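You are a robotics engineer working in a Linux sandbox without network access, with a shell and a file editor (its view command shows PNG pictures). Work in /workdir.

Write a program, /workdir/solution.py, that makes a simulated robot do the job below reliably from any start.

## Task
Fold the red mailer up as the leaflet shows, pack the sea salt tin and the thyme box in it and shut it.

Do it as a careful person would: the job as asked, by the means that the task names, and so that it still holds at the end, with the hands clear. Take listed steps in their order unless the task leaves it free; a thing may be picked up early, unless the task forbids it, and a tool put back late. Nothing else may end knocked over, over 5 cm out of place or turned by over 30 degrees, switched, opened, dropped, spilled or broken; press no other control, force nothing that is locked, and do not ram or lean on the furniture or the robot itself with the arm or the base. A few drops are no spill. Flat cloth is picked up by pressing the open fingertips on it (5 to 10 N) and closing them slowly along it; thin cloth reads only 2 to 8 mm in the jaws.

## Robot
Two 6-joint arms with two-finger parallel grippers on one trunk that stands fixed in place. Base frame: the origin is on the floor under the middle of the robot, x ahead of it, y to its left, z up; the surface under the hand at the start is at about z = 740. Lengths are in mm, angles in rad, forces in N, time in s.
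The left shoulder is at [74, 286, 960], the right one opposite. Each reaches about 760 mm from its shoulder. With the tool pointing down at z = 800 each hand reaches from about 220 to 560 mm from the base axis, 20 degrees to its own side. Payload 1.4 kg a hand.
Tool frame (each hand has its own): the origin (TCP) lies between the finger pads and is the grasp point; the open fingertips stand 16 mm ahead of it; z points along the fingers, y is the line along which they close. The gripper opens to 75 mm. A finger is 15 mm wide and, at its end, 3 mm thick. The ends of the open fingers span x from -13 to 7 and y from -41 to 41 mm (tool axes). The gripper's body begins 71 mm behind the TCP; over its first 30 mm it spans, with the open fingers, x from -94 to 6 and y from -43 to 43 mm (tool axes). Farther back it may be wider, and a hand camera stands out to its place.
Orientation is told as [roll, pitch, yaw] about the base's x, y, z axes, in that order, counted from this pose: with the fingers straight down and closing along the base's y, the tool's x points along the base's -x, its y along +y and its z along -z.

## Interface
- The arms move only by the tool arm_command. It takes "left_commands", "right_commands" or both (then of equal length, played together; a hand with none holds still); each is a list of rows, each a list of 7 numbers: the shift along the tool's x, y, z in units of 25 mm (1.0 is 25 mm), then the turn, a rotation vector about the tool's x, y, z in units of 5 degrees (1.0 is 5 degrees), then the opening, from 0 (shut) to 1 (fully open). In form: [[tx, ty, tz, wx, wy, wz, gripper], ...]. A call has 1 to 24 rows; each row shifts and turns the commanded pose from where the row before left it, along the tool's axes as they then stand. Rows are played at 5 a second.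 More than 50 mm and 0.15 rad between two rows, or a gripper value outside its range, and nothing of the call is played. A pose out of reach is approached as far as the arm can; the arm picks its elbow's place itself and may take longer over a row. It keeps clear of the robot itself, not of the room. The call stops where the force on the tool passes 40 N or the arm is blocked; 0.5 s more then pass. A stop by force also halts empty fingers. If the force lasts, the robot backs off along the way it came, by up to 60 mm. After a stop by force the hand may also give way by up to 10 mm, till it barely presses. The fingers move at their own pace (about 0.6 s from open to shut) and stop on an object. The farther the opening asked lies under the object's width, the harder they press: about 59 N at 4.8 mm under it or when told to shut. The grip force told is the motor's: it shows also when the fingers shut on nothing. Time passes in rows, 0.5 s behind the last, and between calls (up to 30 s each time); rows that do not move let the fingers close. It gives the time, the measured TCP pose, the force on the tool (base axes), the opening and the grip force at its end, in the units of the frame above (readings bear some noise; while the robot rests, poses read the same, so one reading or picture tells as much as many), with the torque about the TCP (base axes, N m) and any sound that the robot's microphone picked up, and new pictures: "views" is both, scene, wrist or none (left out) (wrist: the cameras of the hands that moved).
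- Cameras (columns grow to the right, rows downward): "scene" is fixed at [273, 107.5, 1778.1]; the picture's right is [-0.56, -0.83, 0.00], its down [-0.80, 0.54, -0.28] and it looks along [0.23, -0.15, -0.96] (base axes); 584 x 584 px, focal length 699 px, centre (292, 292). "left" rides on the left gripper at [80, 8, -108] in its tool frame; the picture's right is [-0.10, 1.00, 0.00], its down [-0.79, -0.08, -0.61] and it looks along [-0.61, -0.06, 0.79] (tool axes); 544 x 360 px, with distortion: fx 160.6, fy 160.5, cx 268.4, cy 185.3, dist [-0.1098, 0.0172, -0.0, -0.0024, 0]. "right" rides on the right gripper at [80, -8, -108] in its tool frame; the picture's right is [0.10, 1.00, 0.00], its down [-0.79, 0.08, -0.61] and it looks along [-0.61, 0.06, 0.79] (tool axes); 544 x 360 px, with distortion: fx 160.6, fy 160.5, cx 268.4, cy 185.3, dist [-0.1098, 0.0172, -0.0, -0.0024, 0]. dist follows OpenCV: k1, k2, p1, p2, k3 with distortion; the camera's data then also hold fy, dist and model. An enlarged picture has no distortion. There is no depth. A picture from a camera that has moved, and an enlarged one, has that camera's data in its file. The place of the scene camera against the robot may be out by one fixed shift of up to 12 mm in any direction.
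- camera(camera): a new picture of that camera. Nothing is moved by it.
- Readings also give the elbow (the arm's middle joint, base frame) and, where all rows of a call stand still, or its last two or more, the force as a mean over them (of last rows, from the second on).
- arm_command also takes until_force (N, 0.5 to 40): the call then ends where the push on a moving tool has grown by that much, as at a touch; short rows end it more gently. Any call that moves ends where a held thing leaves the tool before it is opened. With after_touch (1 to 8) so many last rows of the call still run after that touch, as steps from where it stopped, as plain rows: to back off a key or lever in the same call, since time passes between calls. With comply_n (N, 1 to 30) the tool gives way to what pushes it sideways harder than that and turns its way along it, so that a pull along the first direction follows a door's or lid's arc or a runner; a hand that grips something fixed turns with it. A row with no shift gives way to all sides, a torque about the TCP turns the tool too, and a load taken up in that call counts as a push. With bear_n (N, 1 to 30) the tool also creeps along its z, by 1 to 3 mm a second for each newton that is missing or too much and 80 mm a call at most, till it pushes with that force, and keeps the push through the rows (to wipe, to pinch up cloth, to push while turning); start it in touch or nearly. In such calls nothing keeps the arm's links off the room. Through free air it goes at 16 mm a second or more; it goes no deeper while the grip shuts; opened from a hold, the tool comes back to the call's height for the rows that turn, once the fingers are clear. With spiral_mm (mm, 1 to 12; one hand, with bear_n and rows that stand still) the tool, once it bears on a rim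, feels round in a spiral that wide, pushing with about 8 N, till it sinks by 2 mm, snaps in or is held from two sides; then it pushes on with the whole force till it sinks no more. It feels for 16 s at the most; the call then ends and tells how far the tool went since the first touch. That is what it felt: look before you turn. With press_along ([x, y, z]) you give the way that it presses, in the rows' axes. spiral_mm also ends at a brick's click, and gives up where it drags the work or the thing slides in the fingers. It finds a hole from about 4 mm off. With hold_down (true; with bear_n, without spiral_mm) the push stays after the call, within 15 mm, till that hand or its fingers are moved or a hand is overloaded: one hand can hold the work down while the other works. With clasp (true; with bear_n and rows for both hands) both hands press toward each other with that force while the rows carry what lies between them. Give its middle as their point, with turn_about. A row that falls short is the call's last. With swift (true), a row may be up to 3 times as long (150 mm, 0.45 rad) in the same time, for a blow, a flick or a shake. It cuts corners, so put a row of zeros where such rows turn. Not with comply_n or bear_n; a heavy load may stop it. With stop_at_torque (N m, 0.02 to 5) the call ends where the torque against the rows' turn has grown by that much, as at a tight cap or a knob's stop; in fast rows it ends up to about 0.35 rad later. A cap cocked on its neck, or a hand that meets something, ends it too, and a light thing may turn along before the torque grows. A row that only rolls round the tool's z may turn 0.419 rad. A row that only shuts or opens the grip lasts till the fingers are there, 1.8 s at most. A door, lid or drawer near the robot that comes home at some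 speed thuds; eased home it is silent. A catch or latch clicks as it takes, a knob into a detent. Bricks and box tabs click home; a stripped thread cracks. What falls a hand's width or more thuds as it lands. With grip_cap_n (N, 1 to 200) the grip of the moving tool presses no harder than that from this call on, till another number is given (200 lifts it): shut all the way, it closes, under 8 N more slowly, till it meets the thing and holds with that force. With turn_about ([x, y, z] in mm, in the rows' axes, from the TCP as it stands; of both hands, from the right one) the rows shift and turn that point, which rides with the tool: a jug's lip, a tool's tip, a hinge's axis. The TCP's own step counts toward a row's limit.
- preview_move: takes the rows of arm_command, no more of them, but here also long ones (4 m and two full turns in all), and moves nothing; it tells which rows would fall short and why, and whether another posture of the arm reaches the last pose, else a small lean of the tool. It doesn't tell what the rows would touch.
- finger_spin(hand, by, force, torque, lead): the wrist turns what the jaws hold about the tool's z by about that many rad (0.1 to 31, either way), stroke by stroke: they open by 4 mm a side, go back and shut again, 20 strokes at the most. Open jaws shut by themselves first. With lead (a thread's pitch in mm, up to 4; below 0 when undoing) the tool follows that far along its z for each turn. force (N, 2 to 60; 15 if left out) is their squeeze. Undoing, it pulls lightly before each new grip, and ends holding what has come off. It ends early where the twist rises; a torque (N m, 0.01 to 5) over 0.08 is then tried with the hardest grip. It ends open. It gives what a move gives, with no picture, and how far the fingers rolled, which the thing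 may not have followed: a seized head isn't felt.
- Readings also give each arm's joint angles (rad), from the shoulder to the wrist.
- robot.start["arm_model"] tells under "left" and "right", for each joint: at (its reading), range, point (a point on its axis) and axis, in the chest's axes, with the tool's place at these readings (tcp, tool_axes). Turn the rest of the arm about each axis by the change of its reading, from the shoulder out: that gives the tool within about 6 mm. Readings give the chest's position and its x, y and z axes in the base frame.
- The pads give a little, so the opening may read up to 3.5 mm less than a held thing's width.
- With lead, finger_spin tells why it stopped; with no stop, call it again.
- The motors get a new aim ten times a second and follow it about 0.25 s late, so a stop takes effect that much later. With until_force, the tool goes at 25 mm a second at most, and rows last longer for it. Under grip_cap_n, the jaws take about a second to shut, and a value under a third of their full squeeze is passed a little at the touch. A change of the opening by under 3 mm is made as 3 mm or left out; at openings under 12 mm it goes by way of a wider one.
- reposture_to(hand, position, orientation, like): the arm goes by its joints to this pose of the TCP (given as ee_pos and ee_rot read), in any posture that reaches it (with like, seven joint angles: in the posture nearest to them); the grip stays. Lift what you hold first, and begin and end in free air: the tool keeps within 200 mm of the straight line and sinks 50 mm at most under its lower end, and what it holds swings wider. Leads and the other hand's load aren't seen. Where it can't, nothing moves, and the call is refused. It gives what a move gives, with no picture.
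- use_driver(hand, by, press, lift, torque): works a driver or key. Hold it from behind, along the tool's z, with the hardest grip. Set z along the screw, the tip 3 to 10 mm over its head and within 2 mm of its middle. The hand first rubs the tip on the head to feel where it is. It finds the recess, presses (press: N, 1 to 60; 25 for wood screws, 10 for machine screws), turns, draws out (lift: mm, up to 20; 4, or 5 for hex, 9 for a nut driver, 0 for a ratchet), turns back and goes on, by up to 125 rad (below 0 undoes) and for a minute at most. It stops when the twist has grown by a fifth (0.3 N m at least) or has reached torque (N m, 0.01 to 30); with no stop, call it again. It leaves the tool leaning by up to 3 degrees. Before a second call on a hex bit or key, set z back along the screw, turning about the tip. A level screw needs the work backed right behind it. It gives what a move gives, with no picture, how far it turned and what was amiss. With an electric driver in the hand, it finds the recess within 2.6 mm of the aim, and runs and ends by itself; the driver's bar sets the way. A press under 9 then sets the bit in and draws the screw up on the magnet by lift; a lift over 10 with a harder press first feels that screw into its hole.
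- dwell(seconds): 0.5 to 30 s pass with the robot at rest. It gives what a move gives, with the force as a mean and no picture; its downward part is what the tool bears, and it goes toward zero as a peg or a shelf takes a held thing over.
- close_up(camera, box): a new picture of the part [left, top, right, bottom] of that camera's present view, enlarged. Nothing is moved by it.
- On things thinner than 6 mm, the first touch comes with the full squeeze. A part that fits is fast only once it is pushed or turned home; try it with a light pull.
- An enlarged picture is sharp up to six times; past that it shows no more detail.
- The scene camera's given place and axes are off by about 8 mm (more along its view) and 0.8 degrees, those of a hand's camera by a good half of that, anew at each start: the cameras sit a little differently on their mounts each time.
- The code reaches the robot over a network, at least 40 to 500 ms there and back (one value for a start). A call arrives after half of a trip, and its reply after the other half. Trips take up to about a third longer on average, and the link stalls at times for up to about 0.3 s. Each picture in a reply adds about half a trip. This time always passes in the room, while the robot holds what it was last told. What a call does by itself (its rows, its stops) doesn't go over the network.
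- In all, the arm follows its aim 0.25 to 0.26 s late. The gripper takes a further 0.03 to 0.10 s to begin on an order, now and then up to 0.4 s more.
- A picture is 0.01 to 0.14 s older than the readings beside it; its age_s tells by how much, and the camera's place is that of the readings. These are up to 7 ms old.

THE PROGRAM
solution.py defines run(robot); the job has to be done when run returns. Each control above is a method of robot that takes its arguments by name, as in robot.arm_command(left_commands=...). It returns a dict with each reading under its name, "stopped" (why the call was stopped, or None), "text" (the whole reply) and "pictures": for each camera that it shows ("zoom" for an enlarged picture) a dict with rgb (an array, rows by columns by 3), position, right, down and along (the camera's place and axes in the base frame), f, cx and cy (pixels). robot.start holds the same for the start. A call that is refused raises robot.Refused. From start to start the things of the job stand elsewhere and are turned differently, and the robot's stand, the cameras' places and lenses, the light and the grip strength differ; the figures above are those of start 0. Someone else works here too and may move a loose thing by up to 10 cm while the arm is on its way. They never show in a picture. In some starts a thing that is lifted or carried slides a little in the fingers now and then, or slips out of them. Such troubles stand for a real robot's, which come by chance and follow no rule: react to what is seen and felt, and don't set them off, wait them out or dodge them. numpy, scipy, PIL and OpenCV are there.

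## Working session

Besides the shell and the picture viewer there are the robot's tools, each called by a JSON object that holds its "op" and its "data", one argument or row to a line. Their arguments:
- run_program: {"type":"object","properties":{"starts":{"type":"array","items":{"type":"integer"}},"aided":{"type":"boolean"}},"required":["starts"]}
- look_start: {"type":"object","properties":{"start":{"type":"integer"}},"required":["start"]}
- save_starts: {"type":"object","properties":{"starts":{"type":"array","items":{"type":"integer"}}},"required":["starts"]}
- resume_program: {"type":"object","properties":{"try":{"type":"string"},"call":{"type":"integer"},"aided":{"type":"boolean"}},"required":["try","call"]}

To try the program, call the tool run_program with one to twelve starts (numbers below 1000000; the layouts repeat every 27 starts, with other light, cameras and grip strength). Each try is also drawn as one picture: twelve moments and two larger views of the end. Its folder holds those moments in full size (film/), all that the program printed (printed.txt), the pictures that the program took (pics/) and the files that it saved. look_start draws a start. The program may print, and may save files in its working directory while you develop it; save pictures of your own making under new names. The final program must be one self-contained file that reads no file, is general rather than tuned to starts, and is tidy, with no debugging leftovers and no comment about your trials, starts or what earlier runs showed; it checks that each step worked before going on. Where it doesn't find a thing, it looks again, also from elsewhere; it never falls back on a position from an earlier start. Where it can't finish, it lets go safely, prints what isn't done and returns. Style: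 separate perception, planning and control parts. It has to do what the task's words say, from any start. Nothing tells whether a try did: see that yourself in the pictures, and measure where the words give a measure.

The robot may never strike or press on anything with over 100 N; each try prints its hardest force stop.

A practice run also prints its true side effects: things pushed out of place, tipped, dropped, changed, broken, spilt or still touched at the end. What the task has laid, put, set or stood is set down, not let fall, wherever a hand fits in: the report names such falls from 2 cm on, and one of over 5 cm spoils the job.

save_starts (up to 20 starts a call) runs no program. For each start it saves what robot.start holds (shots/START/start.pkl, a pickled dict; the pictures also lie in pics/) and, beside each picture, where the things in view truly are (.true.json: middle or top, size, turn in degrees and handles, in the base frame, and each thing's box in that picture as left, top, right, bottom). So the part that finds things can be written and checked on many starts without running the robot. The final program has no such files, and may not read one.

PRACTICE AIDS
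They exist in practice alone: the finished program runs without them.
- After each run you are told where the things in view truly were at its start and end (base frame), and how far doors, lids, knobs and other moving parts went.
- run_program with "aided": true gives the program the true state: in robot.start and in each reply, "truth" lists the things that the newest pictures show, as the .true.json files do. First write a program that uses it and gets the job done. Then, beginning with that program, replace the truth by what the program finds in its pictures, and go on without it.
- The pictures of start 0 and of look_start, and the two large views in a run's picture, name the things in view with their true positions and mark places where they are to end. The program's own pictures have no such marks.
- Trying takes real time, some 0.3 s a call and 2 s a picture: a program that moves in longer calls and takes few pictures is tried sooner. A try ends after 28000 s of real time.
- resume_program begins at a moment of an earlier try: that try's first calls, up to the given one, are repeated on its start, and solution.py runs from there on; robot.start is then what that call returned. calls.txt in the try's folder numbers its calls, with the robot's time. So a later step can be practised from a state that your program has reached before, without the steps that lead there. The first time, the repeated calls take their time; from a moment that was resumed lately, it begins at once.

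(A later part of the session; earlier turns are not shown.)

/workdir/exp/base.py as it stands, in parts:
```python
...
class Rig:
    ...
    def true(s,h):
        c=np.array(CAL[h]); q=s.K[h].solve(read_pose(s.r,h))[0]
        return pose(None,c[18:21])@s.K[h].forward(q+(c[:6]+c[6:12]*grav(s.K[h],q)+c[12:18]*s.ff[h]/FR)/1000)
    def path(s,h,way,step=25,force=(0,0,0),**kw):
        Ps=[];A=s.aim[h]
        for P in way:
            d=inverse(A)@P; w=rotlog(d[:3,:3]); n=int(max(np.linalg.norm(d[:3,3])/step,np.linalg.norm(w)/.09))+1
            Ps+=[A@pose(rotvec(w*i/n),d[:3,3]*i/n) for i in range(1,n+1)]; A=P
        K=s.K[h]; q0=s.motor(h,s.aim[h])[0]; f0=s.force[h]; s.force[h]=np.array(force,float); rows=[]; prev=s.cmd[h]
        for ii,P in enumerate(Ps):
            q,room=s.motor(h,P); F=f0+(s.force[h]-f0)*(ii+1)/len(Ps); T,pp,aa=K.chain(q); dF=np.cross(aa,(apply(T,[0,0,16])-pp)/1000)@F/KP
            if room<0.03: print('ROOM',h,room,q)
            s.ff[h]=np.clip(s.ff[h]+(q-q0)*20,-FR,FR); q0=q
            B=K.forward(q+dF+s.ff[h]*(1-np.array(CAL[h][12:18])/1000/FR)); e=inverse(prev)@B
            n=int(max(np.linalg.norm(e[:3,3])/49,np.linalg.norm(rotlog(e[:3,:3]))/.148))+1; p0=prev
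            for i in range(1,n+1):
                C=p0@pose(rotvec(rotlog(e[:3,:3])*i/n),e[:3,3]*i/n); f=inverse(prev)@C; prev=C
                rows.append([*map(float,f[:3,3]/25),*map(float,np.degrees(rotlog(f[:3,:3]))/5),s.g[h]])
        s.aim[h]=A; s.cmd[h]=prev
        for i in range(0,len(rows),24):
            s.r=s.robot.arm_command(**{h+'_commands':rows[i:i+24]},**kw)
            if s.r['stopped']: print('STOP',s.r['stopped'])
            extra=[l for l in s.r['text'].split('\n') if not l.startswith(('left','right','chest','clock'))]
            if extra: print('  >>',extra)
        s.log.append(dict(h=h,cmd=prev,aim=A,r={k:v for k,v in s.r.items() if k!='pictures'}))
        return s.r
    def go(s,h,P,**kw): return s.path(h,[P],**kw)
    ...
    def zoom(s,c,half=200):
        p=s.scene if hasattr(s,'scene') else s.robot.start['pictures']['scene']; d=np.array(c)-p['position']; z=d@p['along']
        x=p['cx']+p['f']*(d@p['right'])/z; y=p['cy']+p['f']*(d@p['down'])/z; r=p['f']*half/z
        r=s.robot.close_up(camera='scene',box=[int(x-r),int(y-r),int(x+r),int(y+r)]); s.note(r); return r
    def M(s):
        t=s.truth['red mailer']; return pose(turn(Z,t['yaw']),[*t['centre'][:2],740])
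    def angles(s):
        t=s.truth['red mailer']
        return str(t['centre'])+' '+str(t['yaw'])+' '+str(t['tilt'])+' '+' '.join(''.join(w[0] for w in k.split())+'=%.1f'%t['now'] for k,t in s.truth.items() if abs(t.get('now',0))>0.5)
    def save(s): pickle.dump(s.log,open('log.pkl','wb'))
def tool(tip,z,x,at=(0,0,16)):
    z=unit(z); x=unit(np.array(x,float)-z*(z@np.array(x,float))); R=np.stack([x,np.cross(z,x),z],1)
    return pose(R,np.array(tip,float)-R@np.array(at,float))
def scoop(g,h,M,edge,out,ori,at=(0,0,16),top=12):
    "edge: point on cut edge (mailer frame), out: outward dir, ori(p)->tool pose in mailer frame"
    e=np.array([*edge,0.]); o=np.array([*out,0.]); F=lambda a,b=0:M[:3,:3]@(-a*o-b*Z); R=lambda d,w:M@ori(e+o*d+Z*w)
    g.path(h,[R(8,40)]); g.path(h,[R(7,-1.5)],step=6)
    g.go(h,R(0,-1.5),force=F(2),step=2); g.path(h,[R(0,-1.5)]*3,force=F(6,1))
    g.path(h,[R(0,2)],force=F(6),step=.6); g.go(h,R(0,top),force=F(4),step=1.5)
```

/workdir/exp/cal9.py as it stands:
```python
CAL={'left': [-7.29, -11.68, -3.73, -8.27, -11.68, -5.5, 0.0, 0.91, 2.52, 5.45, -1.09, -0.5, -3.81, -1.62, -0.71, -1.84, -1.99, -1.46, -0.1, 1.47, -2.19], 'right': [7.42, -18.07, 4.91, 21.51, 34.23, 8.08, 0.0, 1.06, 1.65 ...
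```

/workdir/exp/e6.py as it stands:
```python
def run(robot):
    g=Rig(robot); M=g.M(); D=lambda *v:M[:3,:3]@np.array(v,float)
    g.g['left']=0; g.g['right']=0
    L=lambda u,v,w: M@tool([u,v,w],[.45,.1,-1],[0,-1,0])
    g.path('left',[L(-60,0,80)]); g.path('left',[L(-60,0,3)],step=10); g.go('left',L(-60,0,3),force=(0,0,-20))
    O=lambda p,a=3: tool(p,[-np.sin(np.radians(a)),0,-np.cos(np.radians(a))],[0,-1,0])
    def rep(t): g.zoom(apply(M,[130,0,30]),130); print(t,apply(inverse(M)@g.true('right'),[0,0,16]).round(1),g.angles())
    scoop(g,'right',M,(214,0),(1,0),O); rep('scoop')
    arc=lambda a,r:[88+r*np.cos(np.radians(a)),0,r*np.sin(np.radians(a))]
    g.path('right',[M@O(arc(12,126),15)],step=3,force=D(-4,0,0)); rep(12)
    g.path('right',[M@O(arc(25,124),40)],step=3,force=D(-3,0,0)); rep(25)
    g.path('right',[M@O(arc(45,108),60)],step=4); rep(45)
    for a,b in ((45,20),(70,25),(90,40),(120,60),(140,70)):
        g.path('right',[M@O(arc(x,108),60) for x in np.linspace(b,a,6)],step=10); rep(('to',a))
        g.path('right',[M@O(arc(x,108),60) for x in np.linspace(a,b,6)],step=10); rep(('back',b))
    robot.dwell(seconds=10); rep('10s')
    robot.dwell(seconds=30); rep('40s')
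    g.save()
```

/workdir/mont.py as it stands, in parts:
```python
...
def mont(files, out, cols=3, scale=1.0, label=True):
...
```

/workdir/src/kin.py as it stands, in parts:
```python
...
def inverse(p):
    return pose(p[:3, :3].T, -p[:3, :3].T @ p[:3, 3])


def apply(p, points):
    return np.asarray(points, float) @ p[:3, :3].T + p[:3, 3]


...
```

{"op": "run_program", "data": {
  "starts": [9],
  "aided": true
}}

```text
start 9: the program ran to its end; ended at 104 s after 40 calls; force stops 0; side effects: kit box is still touched; picture: runs/010_start9/film.png
truly, at the start (base frame, mm): red mailer middle [419.0, -27.0, 741.0], turned -90.0 degrees; sea salt tin middle [388.0, 271.0, 749.0], turned 149.0 degrees; red mailer inside top [423.0, -27.0, 743.0], turned -90.0 degrees; thyme box middle [570.0, -241.0, 749.0], turned -82.0 degrees; grooved side middle [339.0, -555.0, 764.0], turned 90.0 degrees; red mailer left front ear middle [337.0, 81.0, 741.0], turned to -0.0 degrees (shut 90.0, open 0.0); grooved side middle [410.0, -555.0, 764.0], turned -90.0 degrees; red mailer left inner wall middle [419.0, 159.0, 741.0], turned to 0.0 degrees (shut 90.0, open 0.0); red mailer left wall top middle [419.0, 126.0, 741.0], turned to 0.0 degrees (shut 90.0, open 0.0); red mailer left outer wall middle [419.0, 92.0, 741.0], turned to -0.0 degrees (shut 90.0, open 0.0); red mailer front wall middle [336.0, -27.0, 741.0], turned to 0.0 degrees (shut 90.0, open 0.0); red mailer left back ear middle [501.0, 81.0, 741.0], turned to 0.0 degrees (shut 90.0, open 0.0); carved tile middle [499.0, -540.0, 748.0], turned -96.0 degrees; carved tile middle [499.0, -620.0, 748.0], turned -86.0 degrees; red mailer back wall middle [502.0, -27.0, 741.0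], turned to -0.0 degrees (shut 90.0, open 0.0); red mailer right inner wall middle [419.0, -213.0, 741.0], turned to 0.0 degrees (shut 90.0, open 0.0)
truly, at the end (base frame, mm): red mailer middle [419.0, -27.0, 741.0], turned -90.0 degrees; sea salt tin middle [388.0, 271.0, 749.0], turned 149.0 degrees; red mailer inside top [423.0, -27.0, 743.0], turned -90.0 degrees; thyme box middle [570.0, -241.0, 749.0], turned -82.0 degrees; red mailer left outer wall middle [419.0, 92.0, 741.0], turned to 0.0 degrees (shut 90.0, open 0.0); red mailer left wall top middle [419.0, 126.0, 742.0], turned to -0.0 degrees (shut 90.0, open 0.0); red mailer left front ear middle [337.0, 81.0, 742.0], turned to 0.0 degrees (shut 90.0, open 0.0); red mailer left back ear middle [501.0, 81.0, 742.0], turned to 0.0 degrees (shut 90.0, open 0.0); red mailer front wall middle [336.0, -27.0, 742.0], turned to 0.0 degrees (shut 90.0, open 0.0); red mailer right wall top middle [419.0, -180.0, 742.0], turned to -0.0 degrees (shut 90.0, open 0.0); red mailer right outer wall middle [419.0, -146.0, 742.0], turned to 0.0 degrees (shut 90.0, open 0.0); red mailer back wall middle [502.0, -27.0, 741.0], turned to 0.0 degrees (shut 90.0, open 0.0); red mailer right inner wall middle [419.0, -213.0, 742.0], turned to 0.0 degrees (shut 90.0, open 0.0); red mailer left inner wall middle [419.0, 159.0, 742.0], turned to -0.0 degrees (shut 90.0, open 0.0); red mailer right back ear middle [501.0, -135.0, 742.0], turned to 0.0 degrees (shut 90.0, open 0.0); red mailer right front ear middle [337.0, -135.0, 742.0], turned to 0.0 degrees (shut 90.0, open 0.0)
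truly, parts that move: red mailer left front ear turns from 90 (shut) to 0 (open) degrees: -0 at the start, -0 to -0 on the way, 0 at the end; red mailer left inner wall turns from 90 (shut) to 0 (open) degrees: 0 at the start, 0 to 0 on the way, -0 at the end; red mailer left wall top turns from 90 (shut) to 0 (open) degrees: 0 at the start, 0 to 0 on the way, -0 at the end; red mailer left outer wall turns from 90 (shut) to 0 (open) degrees: -0 at the start, -0 to -0 on the way, 0 at the end; red mailer front wall turns from 90 (shut) to 0 (open) degrees: 0 at the start, 0 to 0 on the way, 0 at the end; red mailer left back ear turns from 90 (shut) to 0 (open) degrees: 0 at the start, 0 to 0 on the way, 0 at the end; red mailer back wall turns from 90 (shut) to 0 (open) degrees: -0 at the start, -0 to -0 on the way, 0 at the end; red mailer right inner wall turns from 90 (shut) to 0 (open) degrees: 0 at the start, 0 to 0.2 on the way, 0 at the end
scoop [189.2  -5.5  19.4] [419.0, -27.0, 741.0] -90.0 0 
12 [198.   -3.   31.3] [419.0, -27.0, 741.0] -90.0 0 
25 [191.1  -2.5  53.5] [419.0, -27.0, 741.0] -90.0 0 
45 [165.5  -1.8  72.7] [419.0, -27.0, 741.0] -90.0 0 
('to', 45) [163.4  -5.   73.5] [419.0, -27.0, 741.0] -90.0 0 
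('back', 20) [188.2   1.1  37.6] [419.0, -27.0, 741.0] -90.0 0 
('to', 70) [125.6  -2.2  97.9] [419.0, -27.0, 741.0] -90.0 0 
('back', 25) [185.9  -0.9  45.3] [419.0, -27.0, 741.0] -90.0 0 
('to', 90) [ 89.4  -3.  103.3] [419.0, -27.0, 741.0] -90.0 0 
('back', 40) [169.9  -0.3  69.3] [419.0, -27.0, 741.0] -90.0 0 
('to', 120) [33.8 -2.6 93.1] [419.0, -27.0, 741.0] -90.0 0 
('back', 60) [143.6   0.4  92.7] [419.0, -27.0, 741.0] -90.0 0 
('to', 140) [ 5.1 -4.4 68.6] [419.0, -27.0, 741.0] -90.0 0 
('back', 70) [125.5   1.2 100.7] [419.0, -27.0, 741.0] -90.0 0 
10s [125.5   1.2 100.7] [419.0, -27.0, 741.0] -90.0 0 
40s [125.5   1.2 100.7] [419.0, -27.0, 741.0] -90.0 0
```

```bash
cd /workdir; sed -i 's/O=lambda p,a=30/O=lambda p,a=3/; s/O(arc(12,126),40)/O(arc(12,126),15)/; s/O(arc(25,120),55)\],step=3,force=D(-2,0,0)/O(arc(25,124),40)],step=3,force=D(-3,0,0)/' exp/e6.py; cat src/kin.py exp/cal9.py exp/base.py exp/e6.py > solution.py
```

```text
(no output)
```

{"op": "run_program", "data": {
  "starts": [9],
  "aided": true
}}

```text
start 9: the program ran to its end; ended at 103 s after 40 calls; force stops 0; side effects: kit box is still touched; picture: runs/011_start9/film.png
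truly, at the start (base frame, mm): red mailer middle [419.0, -27.0, 741.0], turned -90.0 degrees; sea salt tin middle [388.0, 271.0, 749.0], turned 149.0 degrees; red mailer inside top [423.0, -27.0, 743.0], turned -90.0 degrees; thyme box middle [570.0, -241.0, 749.0], turned -82.0 degrees; grooved side middle [339.0, -555.0, 764.0], turned 90.0 degrees; red mailer left front ear middle [337.0, 81.0, 741.0], turned to -0.0 degrees (shut 90.0, open 0.0); grooved side middle [410.0, -555.0, 764.0], turned -90.0 degrees; red mailer left inner wall middle [419.0, 159.0, 741.0], turned to 0.0 degrees (shut 90.0, open 0.0); red mailer left wall top middle [419.0, 126.0, 741.0], turned to 0.0 degrees (shut 90.0, open 0.0); red mailer left outer wall middle [419.0, 92.0, 741.0], turned to -0.0 degrees (shut 90.0, open 0.0); red mailer front wall middle [336.0, -27.0, 741.0], turned to 0.0 degrees (shut 90.0, open 0.0); red mailer left back ear middle [501.0, 81.0, 741.0], turned to 0.0 degrees (shut 90.0, open 0.0); carved tile middle [499.0, -540.0, 748.0], turned -96.0 degrees; carved tile middle [499.0, -620.0, 748.0], turned -86.0 degrees; red mailer back wall middle [502.0, -27.0, 741.0], turned to -0.0 degrees (shut 90.0, open 0.0); red mailer right inner wall middle [419.0, -213.0, 741.0], turned to 0.0 degrees (shut 90.0, open 0.0)
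truly, at the end (base frame, mm): red mailer middle [419.0, -27.0, 741.0], turned -90.0 degrees; sea salt tin middle [388.0, 271.0, 749.0], turned 149.0 degrees; red mailer inside top [423.0, -27.0, 743.0], turned -90.0 degrees; thyme box middle [570.0, -241.0, 749.0], turned -82.0 degrees; red mailer left outer wall middle [419.0, 92.0, 742.0], turned to 0.0 degrees (shut 90.0, open 0.0); red mailer left wall top middle [419.0, 126.0, 742.0], turned to -0.0 degrees (shut 90.0, open 0.0); red mailer left front ear middle [337.0, 81.0, 742.0], turned to 0.0 degrees (shut 90.0, open 0.0); red mailer left back ear middle [501.0, 81.0, 741.0], turned to 0.0 degrees (shut 90.0, open 0.0); red mailer front wall middle [336.0, -27.0, 741.0], turned to 0.0 degrees (shut 90.0, open 0.0); red mailer right wall top middle [419.0, -180.0, 742.0], turned to -0.0 degrees (shut 90.0, open 0.0); red mailer right outer wall middle [419.0, -146.0, 742.0], turned to 0.0 degrees (shut 90.0, open 0.0); red mailer back wall middle [502.0, -27.0, 741.0], turned to 0.0 degrees (shut 90.0, open 0.0); red mailer right inner wall middle [419.0, -213.0, 742.0], turned to 0.2 degrees (shut 90.0, open 0.0); red mailer left inner wall middle [419.0, 159.0, 742.0], turned to -0.0 degrees (shut 90.0, open 0.0); red mailer right back ear middle [501.0, -135.0, 742.0], turned to -0.0 degrees (shut 90.0, open 0.0); red mailer right front ear middle [338.0, -135.0, 742.0], turned to -0.0 degrees (shut 90.0, open 0.0)
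truly, parts that move: red mailer left front ear turns from 90 (shut) to 0 (open) degrees: -0 at the start, -0 to -0 on the way, 0 at the end; red mailer left inner wall turns from 90 (shut) to 0 (open) degrees: 0 at the start, 0 to 0 on the way, -0 at the end; red mailer left wall top turns from 90 (shut) to 0 (open) degrees: 0 at the start, 0 to 0 on the way, -0 at the end; red mailer left outer wall turns from 90 (shut) to 0 (open) degrees: -0 at the start, -0 to -0 on the way, 0 at the end; red mailer front wall turns from 90 (shut) to 0 (open) degrees: 0 at the start, 0 to 0 on the way, 0 at the end; red mailer left back ear turns from 90 (shut) to 0 (open) degrees: 0 at the start, 0 to 0 on the way, 0 at the end; red mailer back wall turns from 90 (shut) to 0 (open) degrees: -0 at the start, -0 to -0 on the way, 0 at the end; red mailer right inner wall turns from 90 (shut) to 0 (open) degrees: 0 at the start, 0 to 5.6 on the way, 0.2 at the end
scoop [214.1  -3.4   9.4] [419.0, -27.0, 741.0] -90.0 0 riw=2.8 rwt=2.9 row=2.3
12 [210.   -3.9  23.4] [419.0, -27.0, 741.0] -90.0 0 riw=5.6 rwt=6.1 row=6.1
25 [190.8  -2.9  56.9] [419.0, -27.0, 741.0] -90.0 0 
45 [164.9  -1.   76.5] [419.0, -27.0, 741.0] -90.0 0 
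('to', 45) [163.3  -5.1  73.8] [419.0, -27.0, 741.0] -90.0 0 
('back', 20) [188.    0.1  38. ] [419.0, -27.0, 741.0] -90.0 0 
('to', 70) [124.3  -3.   97.3] [419.0, -27.0, 741.0] -90.0 0 
('back', 25) [185.5  -1.7  45.7] [419.0, -27.0, 741.0] -90.0 0 
('to', 90) [ 88.5  -3.7 104.8] [419.0, -27.0, 741.0] -90.0 0 
('back', 40) [169.4   0.1  69.9] [419.0, -27.0, 741.0] -90.0 0 
('to', 120) [32.4 -3.  93.7] [419.0, -27.0, 741.0] -90.0 0 
('back', 60) [143.1   1.4  93.2] [419.0, -27.0, 741.0] -90.0 0 
('to', 140) [ 4.1 -4.4 68.7] [419.0, -27.0, 741.0] -90.0 0 
('back', 70) [125.2   1.   99.6] [419.0, -27.0, 741.0] -90.0 0 
10s [125.2   1.   99.6] [419.0, -27.0, 741.0] -90.0 0 
40s [125.2   1.   99.6] [419.0, -27.0, 741.0] -90.0 0
```

```bash
cd /workdir; cat > exp/e6.py <<'E'
def run(robot):
    g=Rig(robot); M=g.M(); D=lambda *v:M[:3,:3]@np.array(v,float)
    g.g['left']=0; g.g['right']=0.2
    L=lambda u,v,w: M@tool([u,v,w],[.45,.1,-1],[0,-1,0])
    g.path('left',[L(-60,0,80)]); g.path('left',[L(-60,0,3)],step=10); g.go('left',L(-60,0,3),force=(0,0,-20))
    at=(0,-8.5,16)
    O=lambda p,a=5: tool(p,[-np.sin(np.radians(a)),0,-np.cos(np.radians(a))],[0,-1,0],at)
    def rep(t): g.zoom(apply(M,[130,0,30]),130); print(t,apply(inverse(M)@g.true('right'),at).round(1),g.angles()[22:])
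    g.g['right']=0
    scoop(g,'right',M,(214,0),(1,0),lambda p:tool(p,[0,0,-1],[0,-1,0]),top=20); rep('scoop')
    g.path('right',[M@tool([212,0,0],[0,0,-1],[0,-1,0])],step=4,force=D(-2,0,0)); g.path('right',[M@tool([225,0,3],[0,0,-1],[0,-1,0])],step=4); rep('lowered')
    g.g['right']=.2
    g.path('right',[M@O([225,0,20],48)]); g.path('right',[M@O([219,0,-1],48)],step=6); g.go('right',M@O([200,0,0],48),force=D(-4,0,0),step=2); rep('under')
    arc=lambda a,r:[88+r*np.cos(np.radians(a)),0,r*np.sin(np.radians(a))]
    g.path('right',[M@O(arc(8,108),60)],step=4); rep(8)
    g.g['right']=.4
    for a,b in ((20,3),(45,8),(70,20),(90,35),(120,55),(140,70)):
        g.path('right',[M@O(arc(x,108),max(60-x,-20)) for x in np.linspace(b,a,6)],step=10); rep(('to',a))
        g.path('right',[M@O(arc(x,108),max(60-x,-20)) for x in np.linspace(a,b,6)],step=10); rep(('back',b))
        g.g['right']=1
    robot.dwell(seconds=10); rep('10s')
    robot.dwell(seconds=30); rep('40s')
    g.save()
E
cat src/kin.py exp/cal9.py exp/base.py exp/e6.py > solution.py
```

```text
(no output)
```

{"op": "run_program", "data": {
  "starts": [9],
  "aided": true
}}

```text
start 9: the program ran to its end; ended at 120 s after 47 calls; force stops 0; side effects: kit box is still touched; picture: runs/012_start9/film.png
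truly, at the start (base frame, mm): red mailer middle [419.0, -27.0, 741.0], turned -90.0 degrees; sea salt tin middle [388.0, 271.0, 749.0], turned 149.0 degrees; red mailer inside top [423.0, -27.0, 743.0], turned -90.0 degrees; thyme box middle [570.0, -241.0, 749.0], turned -82.0 degrees; grooved side middle [339.0, -555.0, 764.0], turned 90.0 degrees; red mailer left front ear middle [337.0, 81.0, 741.0], turned to -0.0 degrees (shut 90.0, open 0.0); grooved side middle [410.0, -555.0, 764.0], turned -90.0 degrees; red mailer left inner wall middle [419.0, 159.0, 741.0], turned to 0.0 degrees (shut 90.0, open 0.0); red mailer left wall top middle [419.0, 126.0, 741.0], turned to 0.0 degrees (shut 90.0, open 0.0); red mailer left outer wall middle [419.0, 92.0, 741.0], turned to -0.0 degrees (shut 90.0, open 0.0); red mailer front wall middle [336.0, -27.0, 741.0], turned to 0.0 degrees (shut 90.0, open 0.0); red mailer left back ear middle [501.0, 81.0, 741.0], turned to 0.0 degrees (shut 90.0, open 0.0); carved tile middle [499.0, -540.0, 748.0], turned -96.0 degrees; carved tile middle [499.0, -620.0, 748.0], turned -86.0 degrees; red mailer back wall middle [502.0, -27.0, 741.0], turned to -0.0 degrees (shut 90.0, open 0.0); red mailer right inner wall middle [419.0, -213.0, 741.0], turned to 0.0 degrees (shut 90.0, open 0.0)
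truly, at the end (base frame, mm): red mailer middle [419.0, -26.0, 741.0], turned -90.0 degrees; sea salt tin middle [388.0, 271.0, 749.0], turned 149.0 degrees; red mailer inside top [423.0, -26.0, 743.0], turned -90.0 degrees; thyme box middle [570.0, -241.0, 749.0], turned -82.0 degrees; red mailer left outer wall middle [419.0, 93.0, 742.0], turned to 0.0 degrees (shut 90.0, open 0.0); red mailer left wall top middle [419.0, 126.0, 742.0], turned to -0.0 degrees (shut 90.0, open 0.0); red mailer left front ear middle [337.0, 81.0, 742.0], turned to 0.0 degrees (shut 90.0, open 0.0); red mailer left back ear middle [501.0, 82.0, 741.0], turned to 0.0 degrees (shut 90.0, open 0.0); red mailer front wall middle [336.0, -26.0, 742.0], turned to 0.0 degrees (shut 90.0, open 0.0); red mailer back wall middle [502.0, -26.0, 741.0], turned to 0.0 degrees (shut 90.0, open 0.0); red mailer left inner wall middle [419.0, 160.0, 742.0], turned to -0.0 degrees (shut 90.0, open 0.0); red mailer right outer wall middle [419.0, -145.0, 742.0], turned to 0.0 degrees (shut 90.0, open 0.0); red mailer right wall top middle [419.0, -179.0, 742.0], turned to -0.0 degrees (shut 90.0, open 0.0); red mailer right inner wall middle [419.0, -213.0, 742.0], turned to 0.0 degrees (shut 90.0, open 0.0); red mailer right front ear middle [337.0, -134.0, 742.0], turned to 0.0 degrees (shut 90.0, open 0.0); red mailer right back ear middle [501.0, -134.0, 742.0], turned to 0.0 degrees (shut 90.0, open 0.0)
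truly, parts that move: red mailer left front ear turns from 90 (shut) to 0 (open) degrees: -0 at the start, -0 to -0 on the way, 0 at the end; red mailer left inner wall turns from 90 (shut) to 0 (open) degrees: 0 at the start, 0 to 0 on the way, -0 at the end; red mailer left wall top turns from 90 (shut) to 0 (open) degrees: 0 at the start, 0 to 0 on the way, -0 at the end; red mailer left outer wall turns from 90 (shut) to 0 (open) degrees: -0 at the start, -0 to -0 on the way, 0 at the end; red mailer front wall turns from 90 (shut) to 0 (open) degrees: 0 at the start, 0 to 0 on the way, 0 at the end; red mailer left back ear turns from 90 (shut) to 0 (open) degrees: 0 at the start, 0 to 0 on the way, 0 at the end; red mailer back wall turns from 90 (shut) to 0 (open) degrees: -0 at the start, -0 to -0 on the way, 0 at the end; red mailer right inner wall turns from 90 (shut) to 0 (open) degrees: 0 at the start, 0 to 7.7 on the way, 0 at the end
scoop [221.1  -3.5  18.4] -90.0 0 riw=4.5 rwt=4.8 row=4.7
lowered [234.7  -6.5   1.1] -90.0 0 
under [211.6   0.3  -0.3] -90.0 0 
8 [209.9   2.9   5.1] -90.0 0 riw=0.8 rwt=0.8
('to', 20) [202.    3.8  32.4] -90.0 0 riw=7.7 rwt=8.0 row=4.6
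('back', 3) [198.9   1.    9. ] -90.0 0 
('to', 45) [162.2  -0.7  75.7] -90.0 0 
('back', 8) [198.3   0.2  23.1] -90.0 0 
('to', 70) [122.7   0.9 101.8] -90.0 0 
('back', 20) [192.4  -0.6  34.5] -90.0 0 
('to', 90) [ 86.2   1.6 108.4] -90.0 0 
('back', 35) [181.2  -1.6  58.8] -90.0 0 
ROOM right 0.013354094044615517 [0.617 1.057 0.764 1.503 1.818 0.646]
ROOM right -0.01047023599789454 [0.629 1.093 0.707 1.527 1.816 0.659]
ROOM right -0.03911989543904704 [0.641 1.134 0.641 1.555 1.813 0.671]
ROOM right -0.07542544990951283 [0.653 1.182 0.56  1.592 1.811 0.683]
('to', 120) [ 46.1  -1.7 100. ] -90.0 0 
ROOM right -0.07542544990951039 [0.653 1.182 0.56  1.592 1.811 0.683]
ROOM right -0.039119895439045704 [0.641 1.134 0.641 1.555 1.813 0.671]
ROOM right -0.01047023599789454 [0.629 1.093 0.707 1.527 1.816 0.659]
ROOM right 0.013354094044615517 [0.617 1.057 0.764 1.503 1.818 0.646]
('back', 55) [168.6  -1.   90.5] -90.0 0 
ROOM right 0.014838488232647107 [0.618 1.059 0.764 1.501 1.818 0.647]
ROOM right -0.018323922274320337 [0.632 1.101 0.693 1.534 1.815 0.661]
ROOM right -0.04527369142100812 [0.644 1.144 0.626 1.561 1.813 0.674]
ROOM right -0.08064488365077449 [0.656 1.194 0.543 1.597 1.81  0.686]
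ROOM right -0.13451499182126914 [0.668 1.263 0.424 1.651 1.807 0.698]
ROOM right -0.22456125747219824 [0.678 1.372 0.227 1.741 1.805 0.708]
ROOM right -0.2141181986194396 [0.688 1.385 0.227 1.73  1.803 0.718]
ROOM right -0.20374994916724232 [0.697 1.398 0.227 1.72  1.801 0.727]
  >> ['the right forearm leant on something, up to 5 N']
('to', 140) [26.5  6.4 84. ] -90.0 0 
ROOM right -0.20374994916724232 [0.697 1.398 0.227 1.72  1.801 0.727]
ROOM right -0.2141181986194396 [0.688 1.385 0.227 1.73  1.803 0.718]
ROOM right -0.22456125747219824 [0.678 1.372 0.227 1.741 1.805 0.708]
ROOM right -0.13451499182126914 [0.668 1.263 0.424 1.651 1.807 0.698]
ROOM right -0.08064488365077449 [0.656 1.194 0.543 1.597 1.81  0.686]
ROOM right -0.04527369142100812 [0.644 1.144 0.626 1.561 1.813 0.674]
ROOM right -0.018323922274320337 [0.632 1.101 0.693 1.534 1.815 0.661]
ROOM right 0.014838488232647107 [0.618 1.059 0.764 1.501 1.818 0.647]
('back', 70) [143.1  -1.2 104.6] -90.0 0 
10s [143.1  -1.2 104.6] -90.0 0 
40s [143.1  -1.2 104.6] -90.0 0
```

```bash
cd /workdir; sed -i "s/if room<0.03: print('ROOM',h,room,q)/if room<0.03 and ii==len(Ps)-1: print('ROOM',h,round(room,2),q)/" exp/base.py; cat > exp/e6.py <<'E'
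def run(robot):
    g=Rig(robot); M=g.M(); D=lambda *v:M[:3,:3]@np.array(v,float)
    g.g['left']=0; g.g['right']=0
    L=lambda u,v,w: M@tool([u,v,w],[.8,.1,-1],[0,-1,0])
    g.path('left',[L(-70,0,80)]); g.path('left',[L(-70,0,3)],step=10); g.go('left',L(-70,0,3),force=(0,0,-20))
    O=lambda p,a=0: tool(p,[0,np.sin(np.radians(a)),-np.cos(np.radians(a))],[1,0,0])
    def rep(t): g.zoom(apply(M,[30,-20,30]),150); print(t,apply(inverse(M)@g.true('right'),[0,0,16]).round(1),g.angles())
    arc=lambda a,r:[20,-52.5-r*np.cos(np.radians(a)),r*np.sin(np.radians(a))]
    O=lambda p,a=0: tool(p,[0,np.sin(np.radians(a)),-np.cos(np.radians(a))],[1,0,0])
    scoop(g,'right',M,(20,-112.5),(0,-1),O); rep('scoop')
    for a in (25,40,55):
        g.path('right',[M@O(arc(a,60))],step=3,force=D(0,3,0)); rep(a)
    g.path('right',[M@O([20,-75,45],15)],step=3); rep('slide')
    g.path('right',[M@O([20,-95,25],35),M@O([20,-120,10],35)],step=6); rep('rel')
    for a in (70,90,110,130):
        g.path('right',[M@O(arc(x,45),45) for x in np.linspace(25,a,6)],step=10); rep(('to',a))
        g.path('right',[M@O(arc(x,45),45) for x in np.linspace(a,25,6)]+[M@O([20,-120,10],35)],step=10); rep('back')
    robot.dwell(seconds=10); rep('10s')
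    robot.dwell(seconds=30); rep('40s')
    g.save()
E
cat src/kin.py exp/cal9.py exp/base.py exp/e6.py > solution.py
```

```text
(no output)
```

{"op": "run_program", "data": {
  "starts": [9],
  "aided": true
}}

```text
start 9: the program ran to its end; ended at 100 s after 40 calls; force stops 0; side effects: kit box is still touched; picture: runs/013_start9/film.png
truly, at the start (base frame, mm): red mailer middle [419.0, -27.0, 741.0], turned -90.0 degrees; sea salt tin middle [388.0, 271.0, 749.0], turned 149.0 degrees; red mailer inside top [423.0, -27.0, 743.0], turned -90.0 degrees; thyme box middle [570.0, -241.0, 749.0], turned -82.0 degrees; grooved side middle [339.0, -555.0, 764.0], turned 90.0 degrees; red mailer left front ear middle [337.0, 81.0, 741.0], turned to -0.0 degrees (shut 90.0, open 0.0); grooved side middle [410.0, -555.0, 764.0], turned -90.0 degrees; red mailer left inner wall middle [419.0, 159.0, 741.0], turned to 0.0 degrees (shut 90.0, open 0.0); red mailer left wall top middle [419.0, 126.0, 741.0], turned to 0.0 degrees (shut 90.0, open 0.0); red mailer left outer wall middle [419.0, 92.0, 741.0], turned to -0.0 degrees (shut 90.0, open 0.0); red mailer front wall middle [336.0, -27.0, 741.0], turned to 0.0 degrees (shut 90.0, open 0.0); red mailer left back ear middle [501.0, 81.0, 741.0], turned to 0.0 degrees (shut 90.0, open 0.0); carved tile middle [499.0, -540.0, 748.0], turned -96.0 degrees; carved tile middle [499.0, -620.0, 748.0], turned -86.0 degrees; red mailer back wall middle [502.0, -27.0, 741.0], turned to -0.0 degrees (shut 90.0, open 0.0); red mailer right inner wall middle [419.0, -213.0, 741.0], turned to 0.0 degrees (shut 90.0, open 0.0)
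truly, at the end (base frame, mm): red mailer middle [420.0, -27.0, 741.0], turned -90.0 degrees; sea salt tin middle [388.0, 271.0, 749.0], turned 149.0 degrees; red mailer inside top [424.0, -27.0, 743.0], turned -90.0 degrees; thyme box middle [570.0, -241.0, 749.0], turned -82.0 degrees; red mailer left outer wall middle [419.0, 92.0, 741.0], turned to 0.0 degrees (shut 90.0, open 0.0); red mailer front wall middle [337.0, -27.0, 742.0], turned to 0.9 degrees (shut 90.0, open 0.0); red mailer left wall top middle [419.0, 126.0, 741.0], turned to -0.0 degrees (shut 90.0, open 0.0); red mailer left front ear middle [337.0, 80.0, 742.0], turned to -0.0 degrees (shut 90.0, open 0.0); red mailer left back ear middle [501.0, 82.0, 741.0], turned to 0.0 degrees (shut 90.0, open 0.0); red mailer left inner wall middle [418.0, 159.0, 741.0], turned to -0.0 degrees (shut 90.0, open 0.0); red mailer right front ear middle [339.0, -135.0, 742.0], turned to -0.0 degrees (shut 90.0, open 0.0); red mailer back wall middle [503.0, -26.0, 741.0], turned to 0.0 degrees (shut 90.0, open 0.0); red mailer right outer wall middle [421.0, -146.0, 741.0], turned to -0.0 degrees (shut 90.0, open 0.0); red mailer left lid wing middle [584.0, 74.0, 741.0], turned to 0.0 degrees (shut 90.0, open 0.0); red mailer lid middle [584.0, -26.0, 741.0], turned to -0.0 degrees (shut 90.0, open 0.0); red mailer right wall top middle [421.0, -180.0, 741.0], turned to 0.0 degrees (shut 90.0, open 0.0)
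truly, parts that move: red mailer left front ear turns from 90 (shut) to 0 (open) degrees: -0 at the start, -0 to -0 on the way, -0 at the end; red mailer left inner wall turns from 90 (shut) to 0 (open) degrees: 0 at the start, 0 to 0 on the way, -0 at the end; red mailer left wall top turns from 90 (shut) to 0 (open) degrees: 0 at the start, 0 to 0 on the way, -0 at the end; red mailer left outer wall turns from 90 (shut) to 0 (open) degrees: -0 at the start, -0 to -0 on the way, 0 at the end; red mailer front wall turns from 90 (shut) to 0 (open) degrees: 0 at the start, 0 to 0.9 on the way, 0.9 at the end; red mailer left back ear turns from 90 (shut) to 0 (open) degrees: 0 at the start, 0 to 0 on the way, 0 at the end; red mailer back wall turns from 90 (shut) to 0 (open) degrees: -0 at the start, -0 to -0 on the way, 0 at the end; red mailer right inner wall turns from 90 (shut) to 0 (open) degrees: 0 at the start, 0 to 0 on the way, 0 at the end
scoop [ 14.1 -92.1  15.7] [420.0, -27.0, 741.0] -90.0 0 fw=0.9
25 [ 14.2 -90.   26. ] [420.0, -27.0, 741.0] -90.0 0 fw=0.9
40 [ 16.  -81.4  41.4] [420.0, -27.0, 741.0] -90.0 0 fw=0.9
55 [ 14.2 -70.   52.9] [420.0, -27.0, 741.0] -90.0 0 fw=0.9
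slide [ 23.1 -80.1  41.4] [420.0, -27.0, 741.0] -90.0 0 fw=0.9
rel [  22.5 -122.7    6.5] [420.0, -27.0, 741.0] -90.0 0 fw=0.9
('to', 70) [ 23.6 -68.9  40.5] [420.0, -27.0, 741.0] -90.0 0 fw=0.9
back [  19.1 -119.2   12.3] [420.0, -27.0, 741.0] -90.0 0 fw=0.9
('to', 90) [ 21.7 -51.8  45.3] [420.0, -27.0, 741.0] -90.0 0 fw=0.9
back [  18.5 -117.9   11.6] [420.0, -27.0, 741.0] -90.0 0 fw=0.9
('to', 110) [ 19.9 -37.7  42.7] [420.0, -27.0, 741.0] -90.0 0 fw=0.9
back [  19.5 -118.3   13.2] [420.0, -27.0, 741.0] -90.0 0 fw=0.9
('to', 130) [ 22.5 -24.6  34.2] [420.0, -27.0, 741.0] -90.0 0 fw=0.9
back [  19.3 -117.1   11.7] [420.0, -27.0, 741.0] -90.0 0 fw=0.9
10s [  19.3 -117.1   11.7] [420.0, -27.0, 741.0] -90.0 0 fw=0.9
40s [  19.3 -117.1   11.7] [420.0, -27.0, 741.0] -90.0 0 fw=0.9
```

```bash
cd /workdir; cat > /tmp/r2.py <<'E'
import json,cv2,numpy as np,sys
sys.path.insert(0,'/workdir'); from mont import mont
ims=[]
for i in [27,28,2,3,4,5,6,34,8,9,10,11,12,13,14,15,43,17,18,19,20,21,22,77,24,25,26]:
    name=f'shots/{i}/pics/000_scene'
    im=cv2.imread(name+'.png'); j=json.load(open(name+'.json')); s=3.8
    y,x=np.meshgrid(np.arange(600,-650,-s),np.arange(1000,100,-s))
    P=np.stack([x,y,x*0+740],-1)-j['position']; z=P@np.array(j['along'])
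    r=cv2.remap(im,(j['cx']+j['f']*(P@np.array(j['right']))/z-.5).astype('f'),(j['cy']+j['f']*(P@np.array(j['down']))/z-.5).astype('f'),cv2.INTER_LINEAR)
    for g in (200,300,400,600,800): cv2.line(r,(0,int((1000-g)/s)),(999,int((1000-g)/s)),(255,255,0),1); cv2.putText(r,str(g),(0,int((1000-g)/s)),0,.35,(0,255,255))
    for g in (-300,0,300): cv2.line(r,(int((600-g)/s),0),(int((600-g)/s),999),(255,255,0),1)
    cv2.putText(r,str(i%27),(40,20),0,.7,(0,255,0),2); ims.append(r)
mont(ims,'/tmp/m.png',6)
E
python3 /tmp/r2.py
```

```text
(no output)
```

View /tmp/m.png

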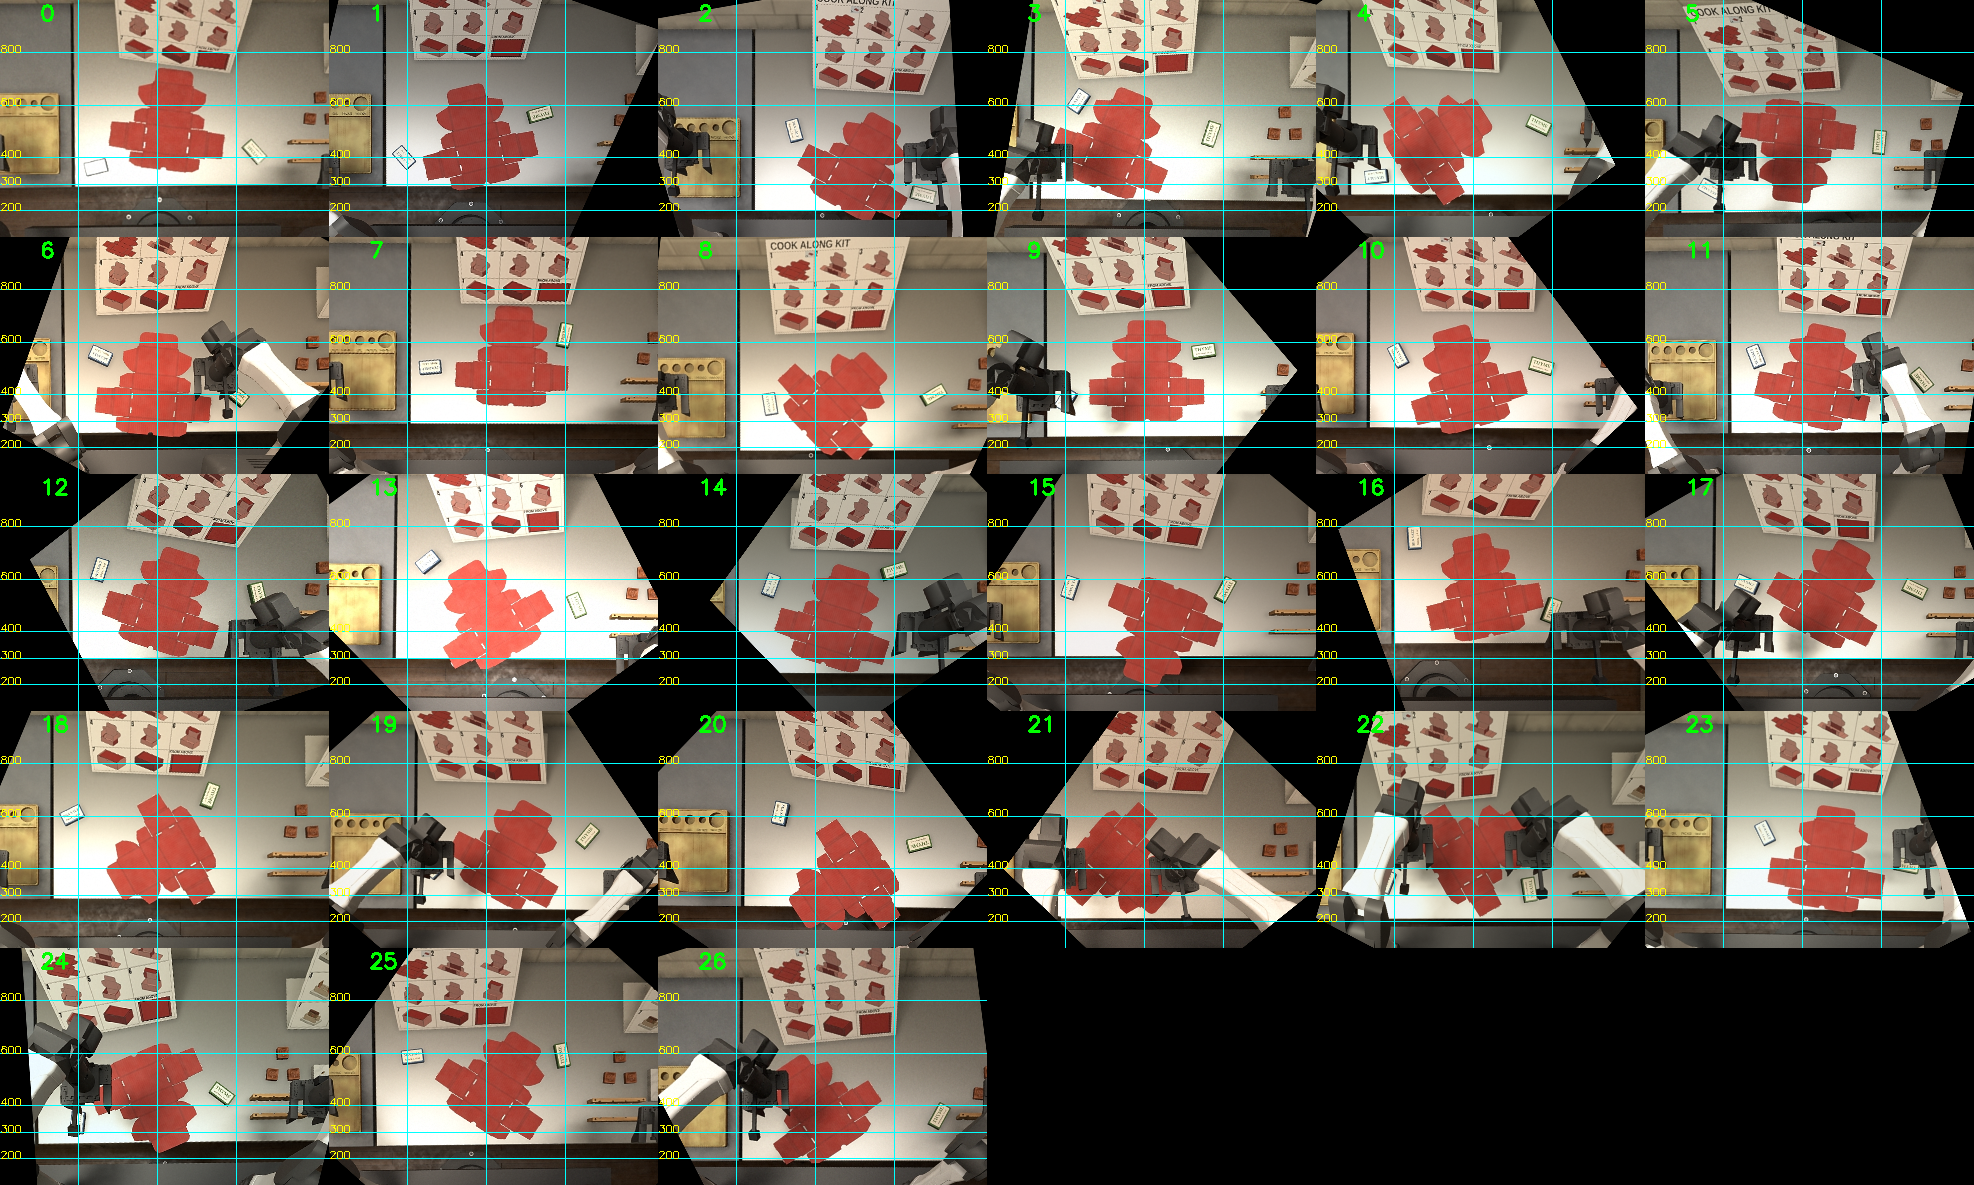

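```bash
cd /workdir
cat > exp/e6.py <<'E'
def run(robot):
    g=Rig(robot); M=g.M(); D=lambda *v:M[:3,:3]@np.array(v,float)
    g.g['left']=0; g.g['right']=0
    L=lambda u,v,w: M@tool([u,v,w],[.7,.1,-1],[0,-1,0])
    g.path('left',[L(-70,0,80)]); g.path('left',[L(-70,0,3)],step=10); g.go('left',L(-70,0,3),force=(0,0,-20))
    at=(0,0,16)
    O=lambda p,a=0: tool(p,[-np.sin(np.radians(a)),0,-np.cos(np.radians(a))],[0,-1,0],at)
    def rep(t): g.zoom(apply(M,[100,0,30]),150); print(t,apply(inverse(M)@g.true('right'),at).round(1),g.angles()[22:])
    scoop(g,'right',M,(214,0),(1,0),O,top=20); rep('scoop')
    for p in ([205,0,40],[194,0,58],[178,0,78],[160,0,92],[140,0,102]):
        g.path('right',[M@O(p)],step=5,force=D(-4,0,0)); rep(p)
    g.path('right',[M@O([150,0,60],30)],step=5); rep('down')
    g.path('right',[M@O([180,0,20],45),M@O([230,0,10],45)],step=8); rep('rel')
    arc=lambda a,r:[88+r*np.cos(np.radians(a)),0,r*np.sin(np.radians(a))]
    for a in (70,90,110,130):
        way=[M@O([180,0,12],55)]+[M@O(arc(x,50),55) for x in np.linspace(30,a,6)]
        g.path('right',way,step=10); rep(('to',a))
        g.path('right',way[::-1]+[M@O([230,0,10],45)],step=10); rep('back')
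    robot.dwell(seconds=10); rep('10s')
    robot.dwell(seconds=30); rep('40s')
    g.save()
E
cat src/kin.py exp/cal9.py exp/base.py exp/e6.py > solution.py
```

```text
(no output)
```

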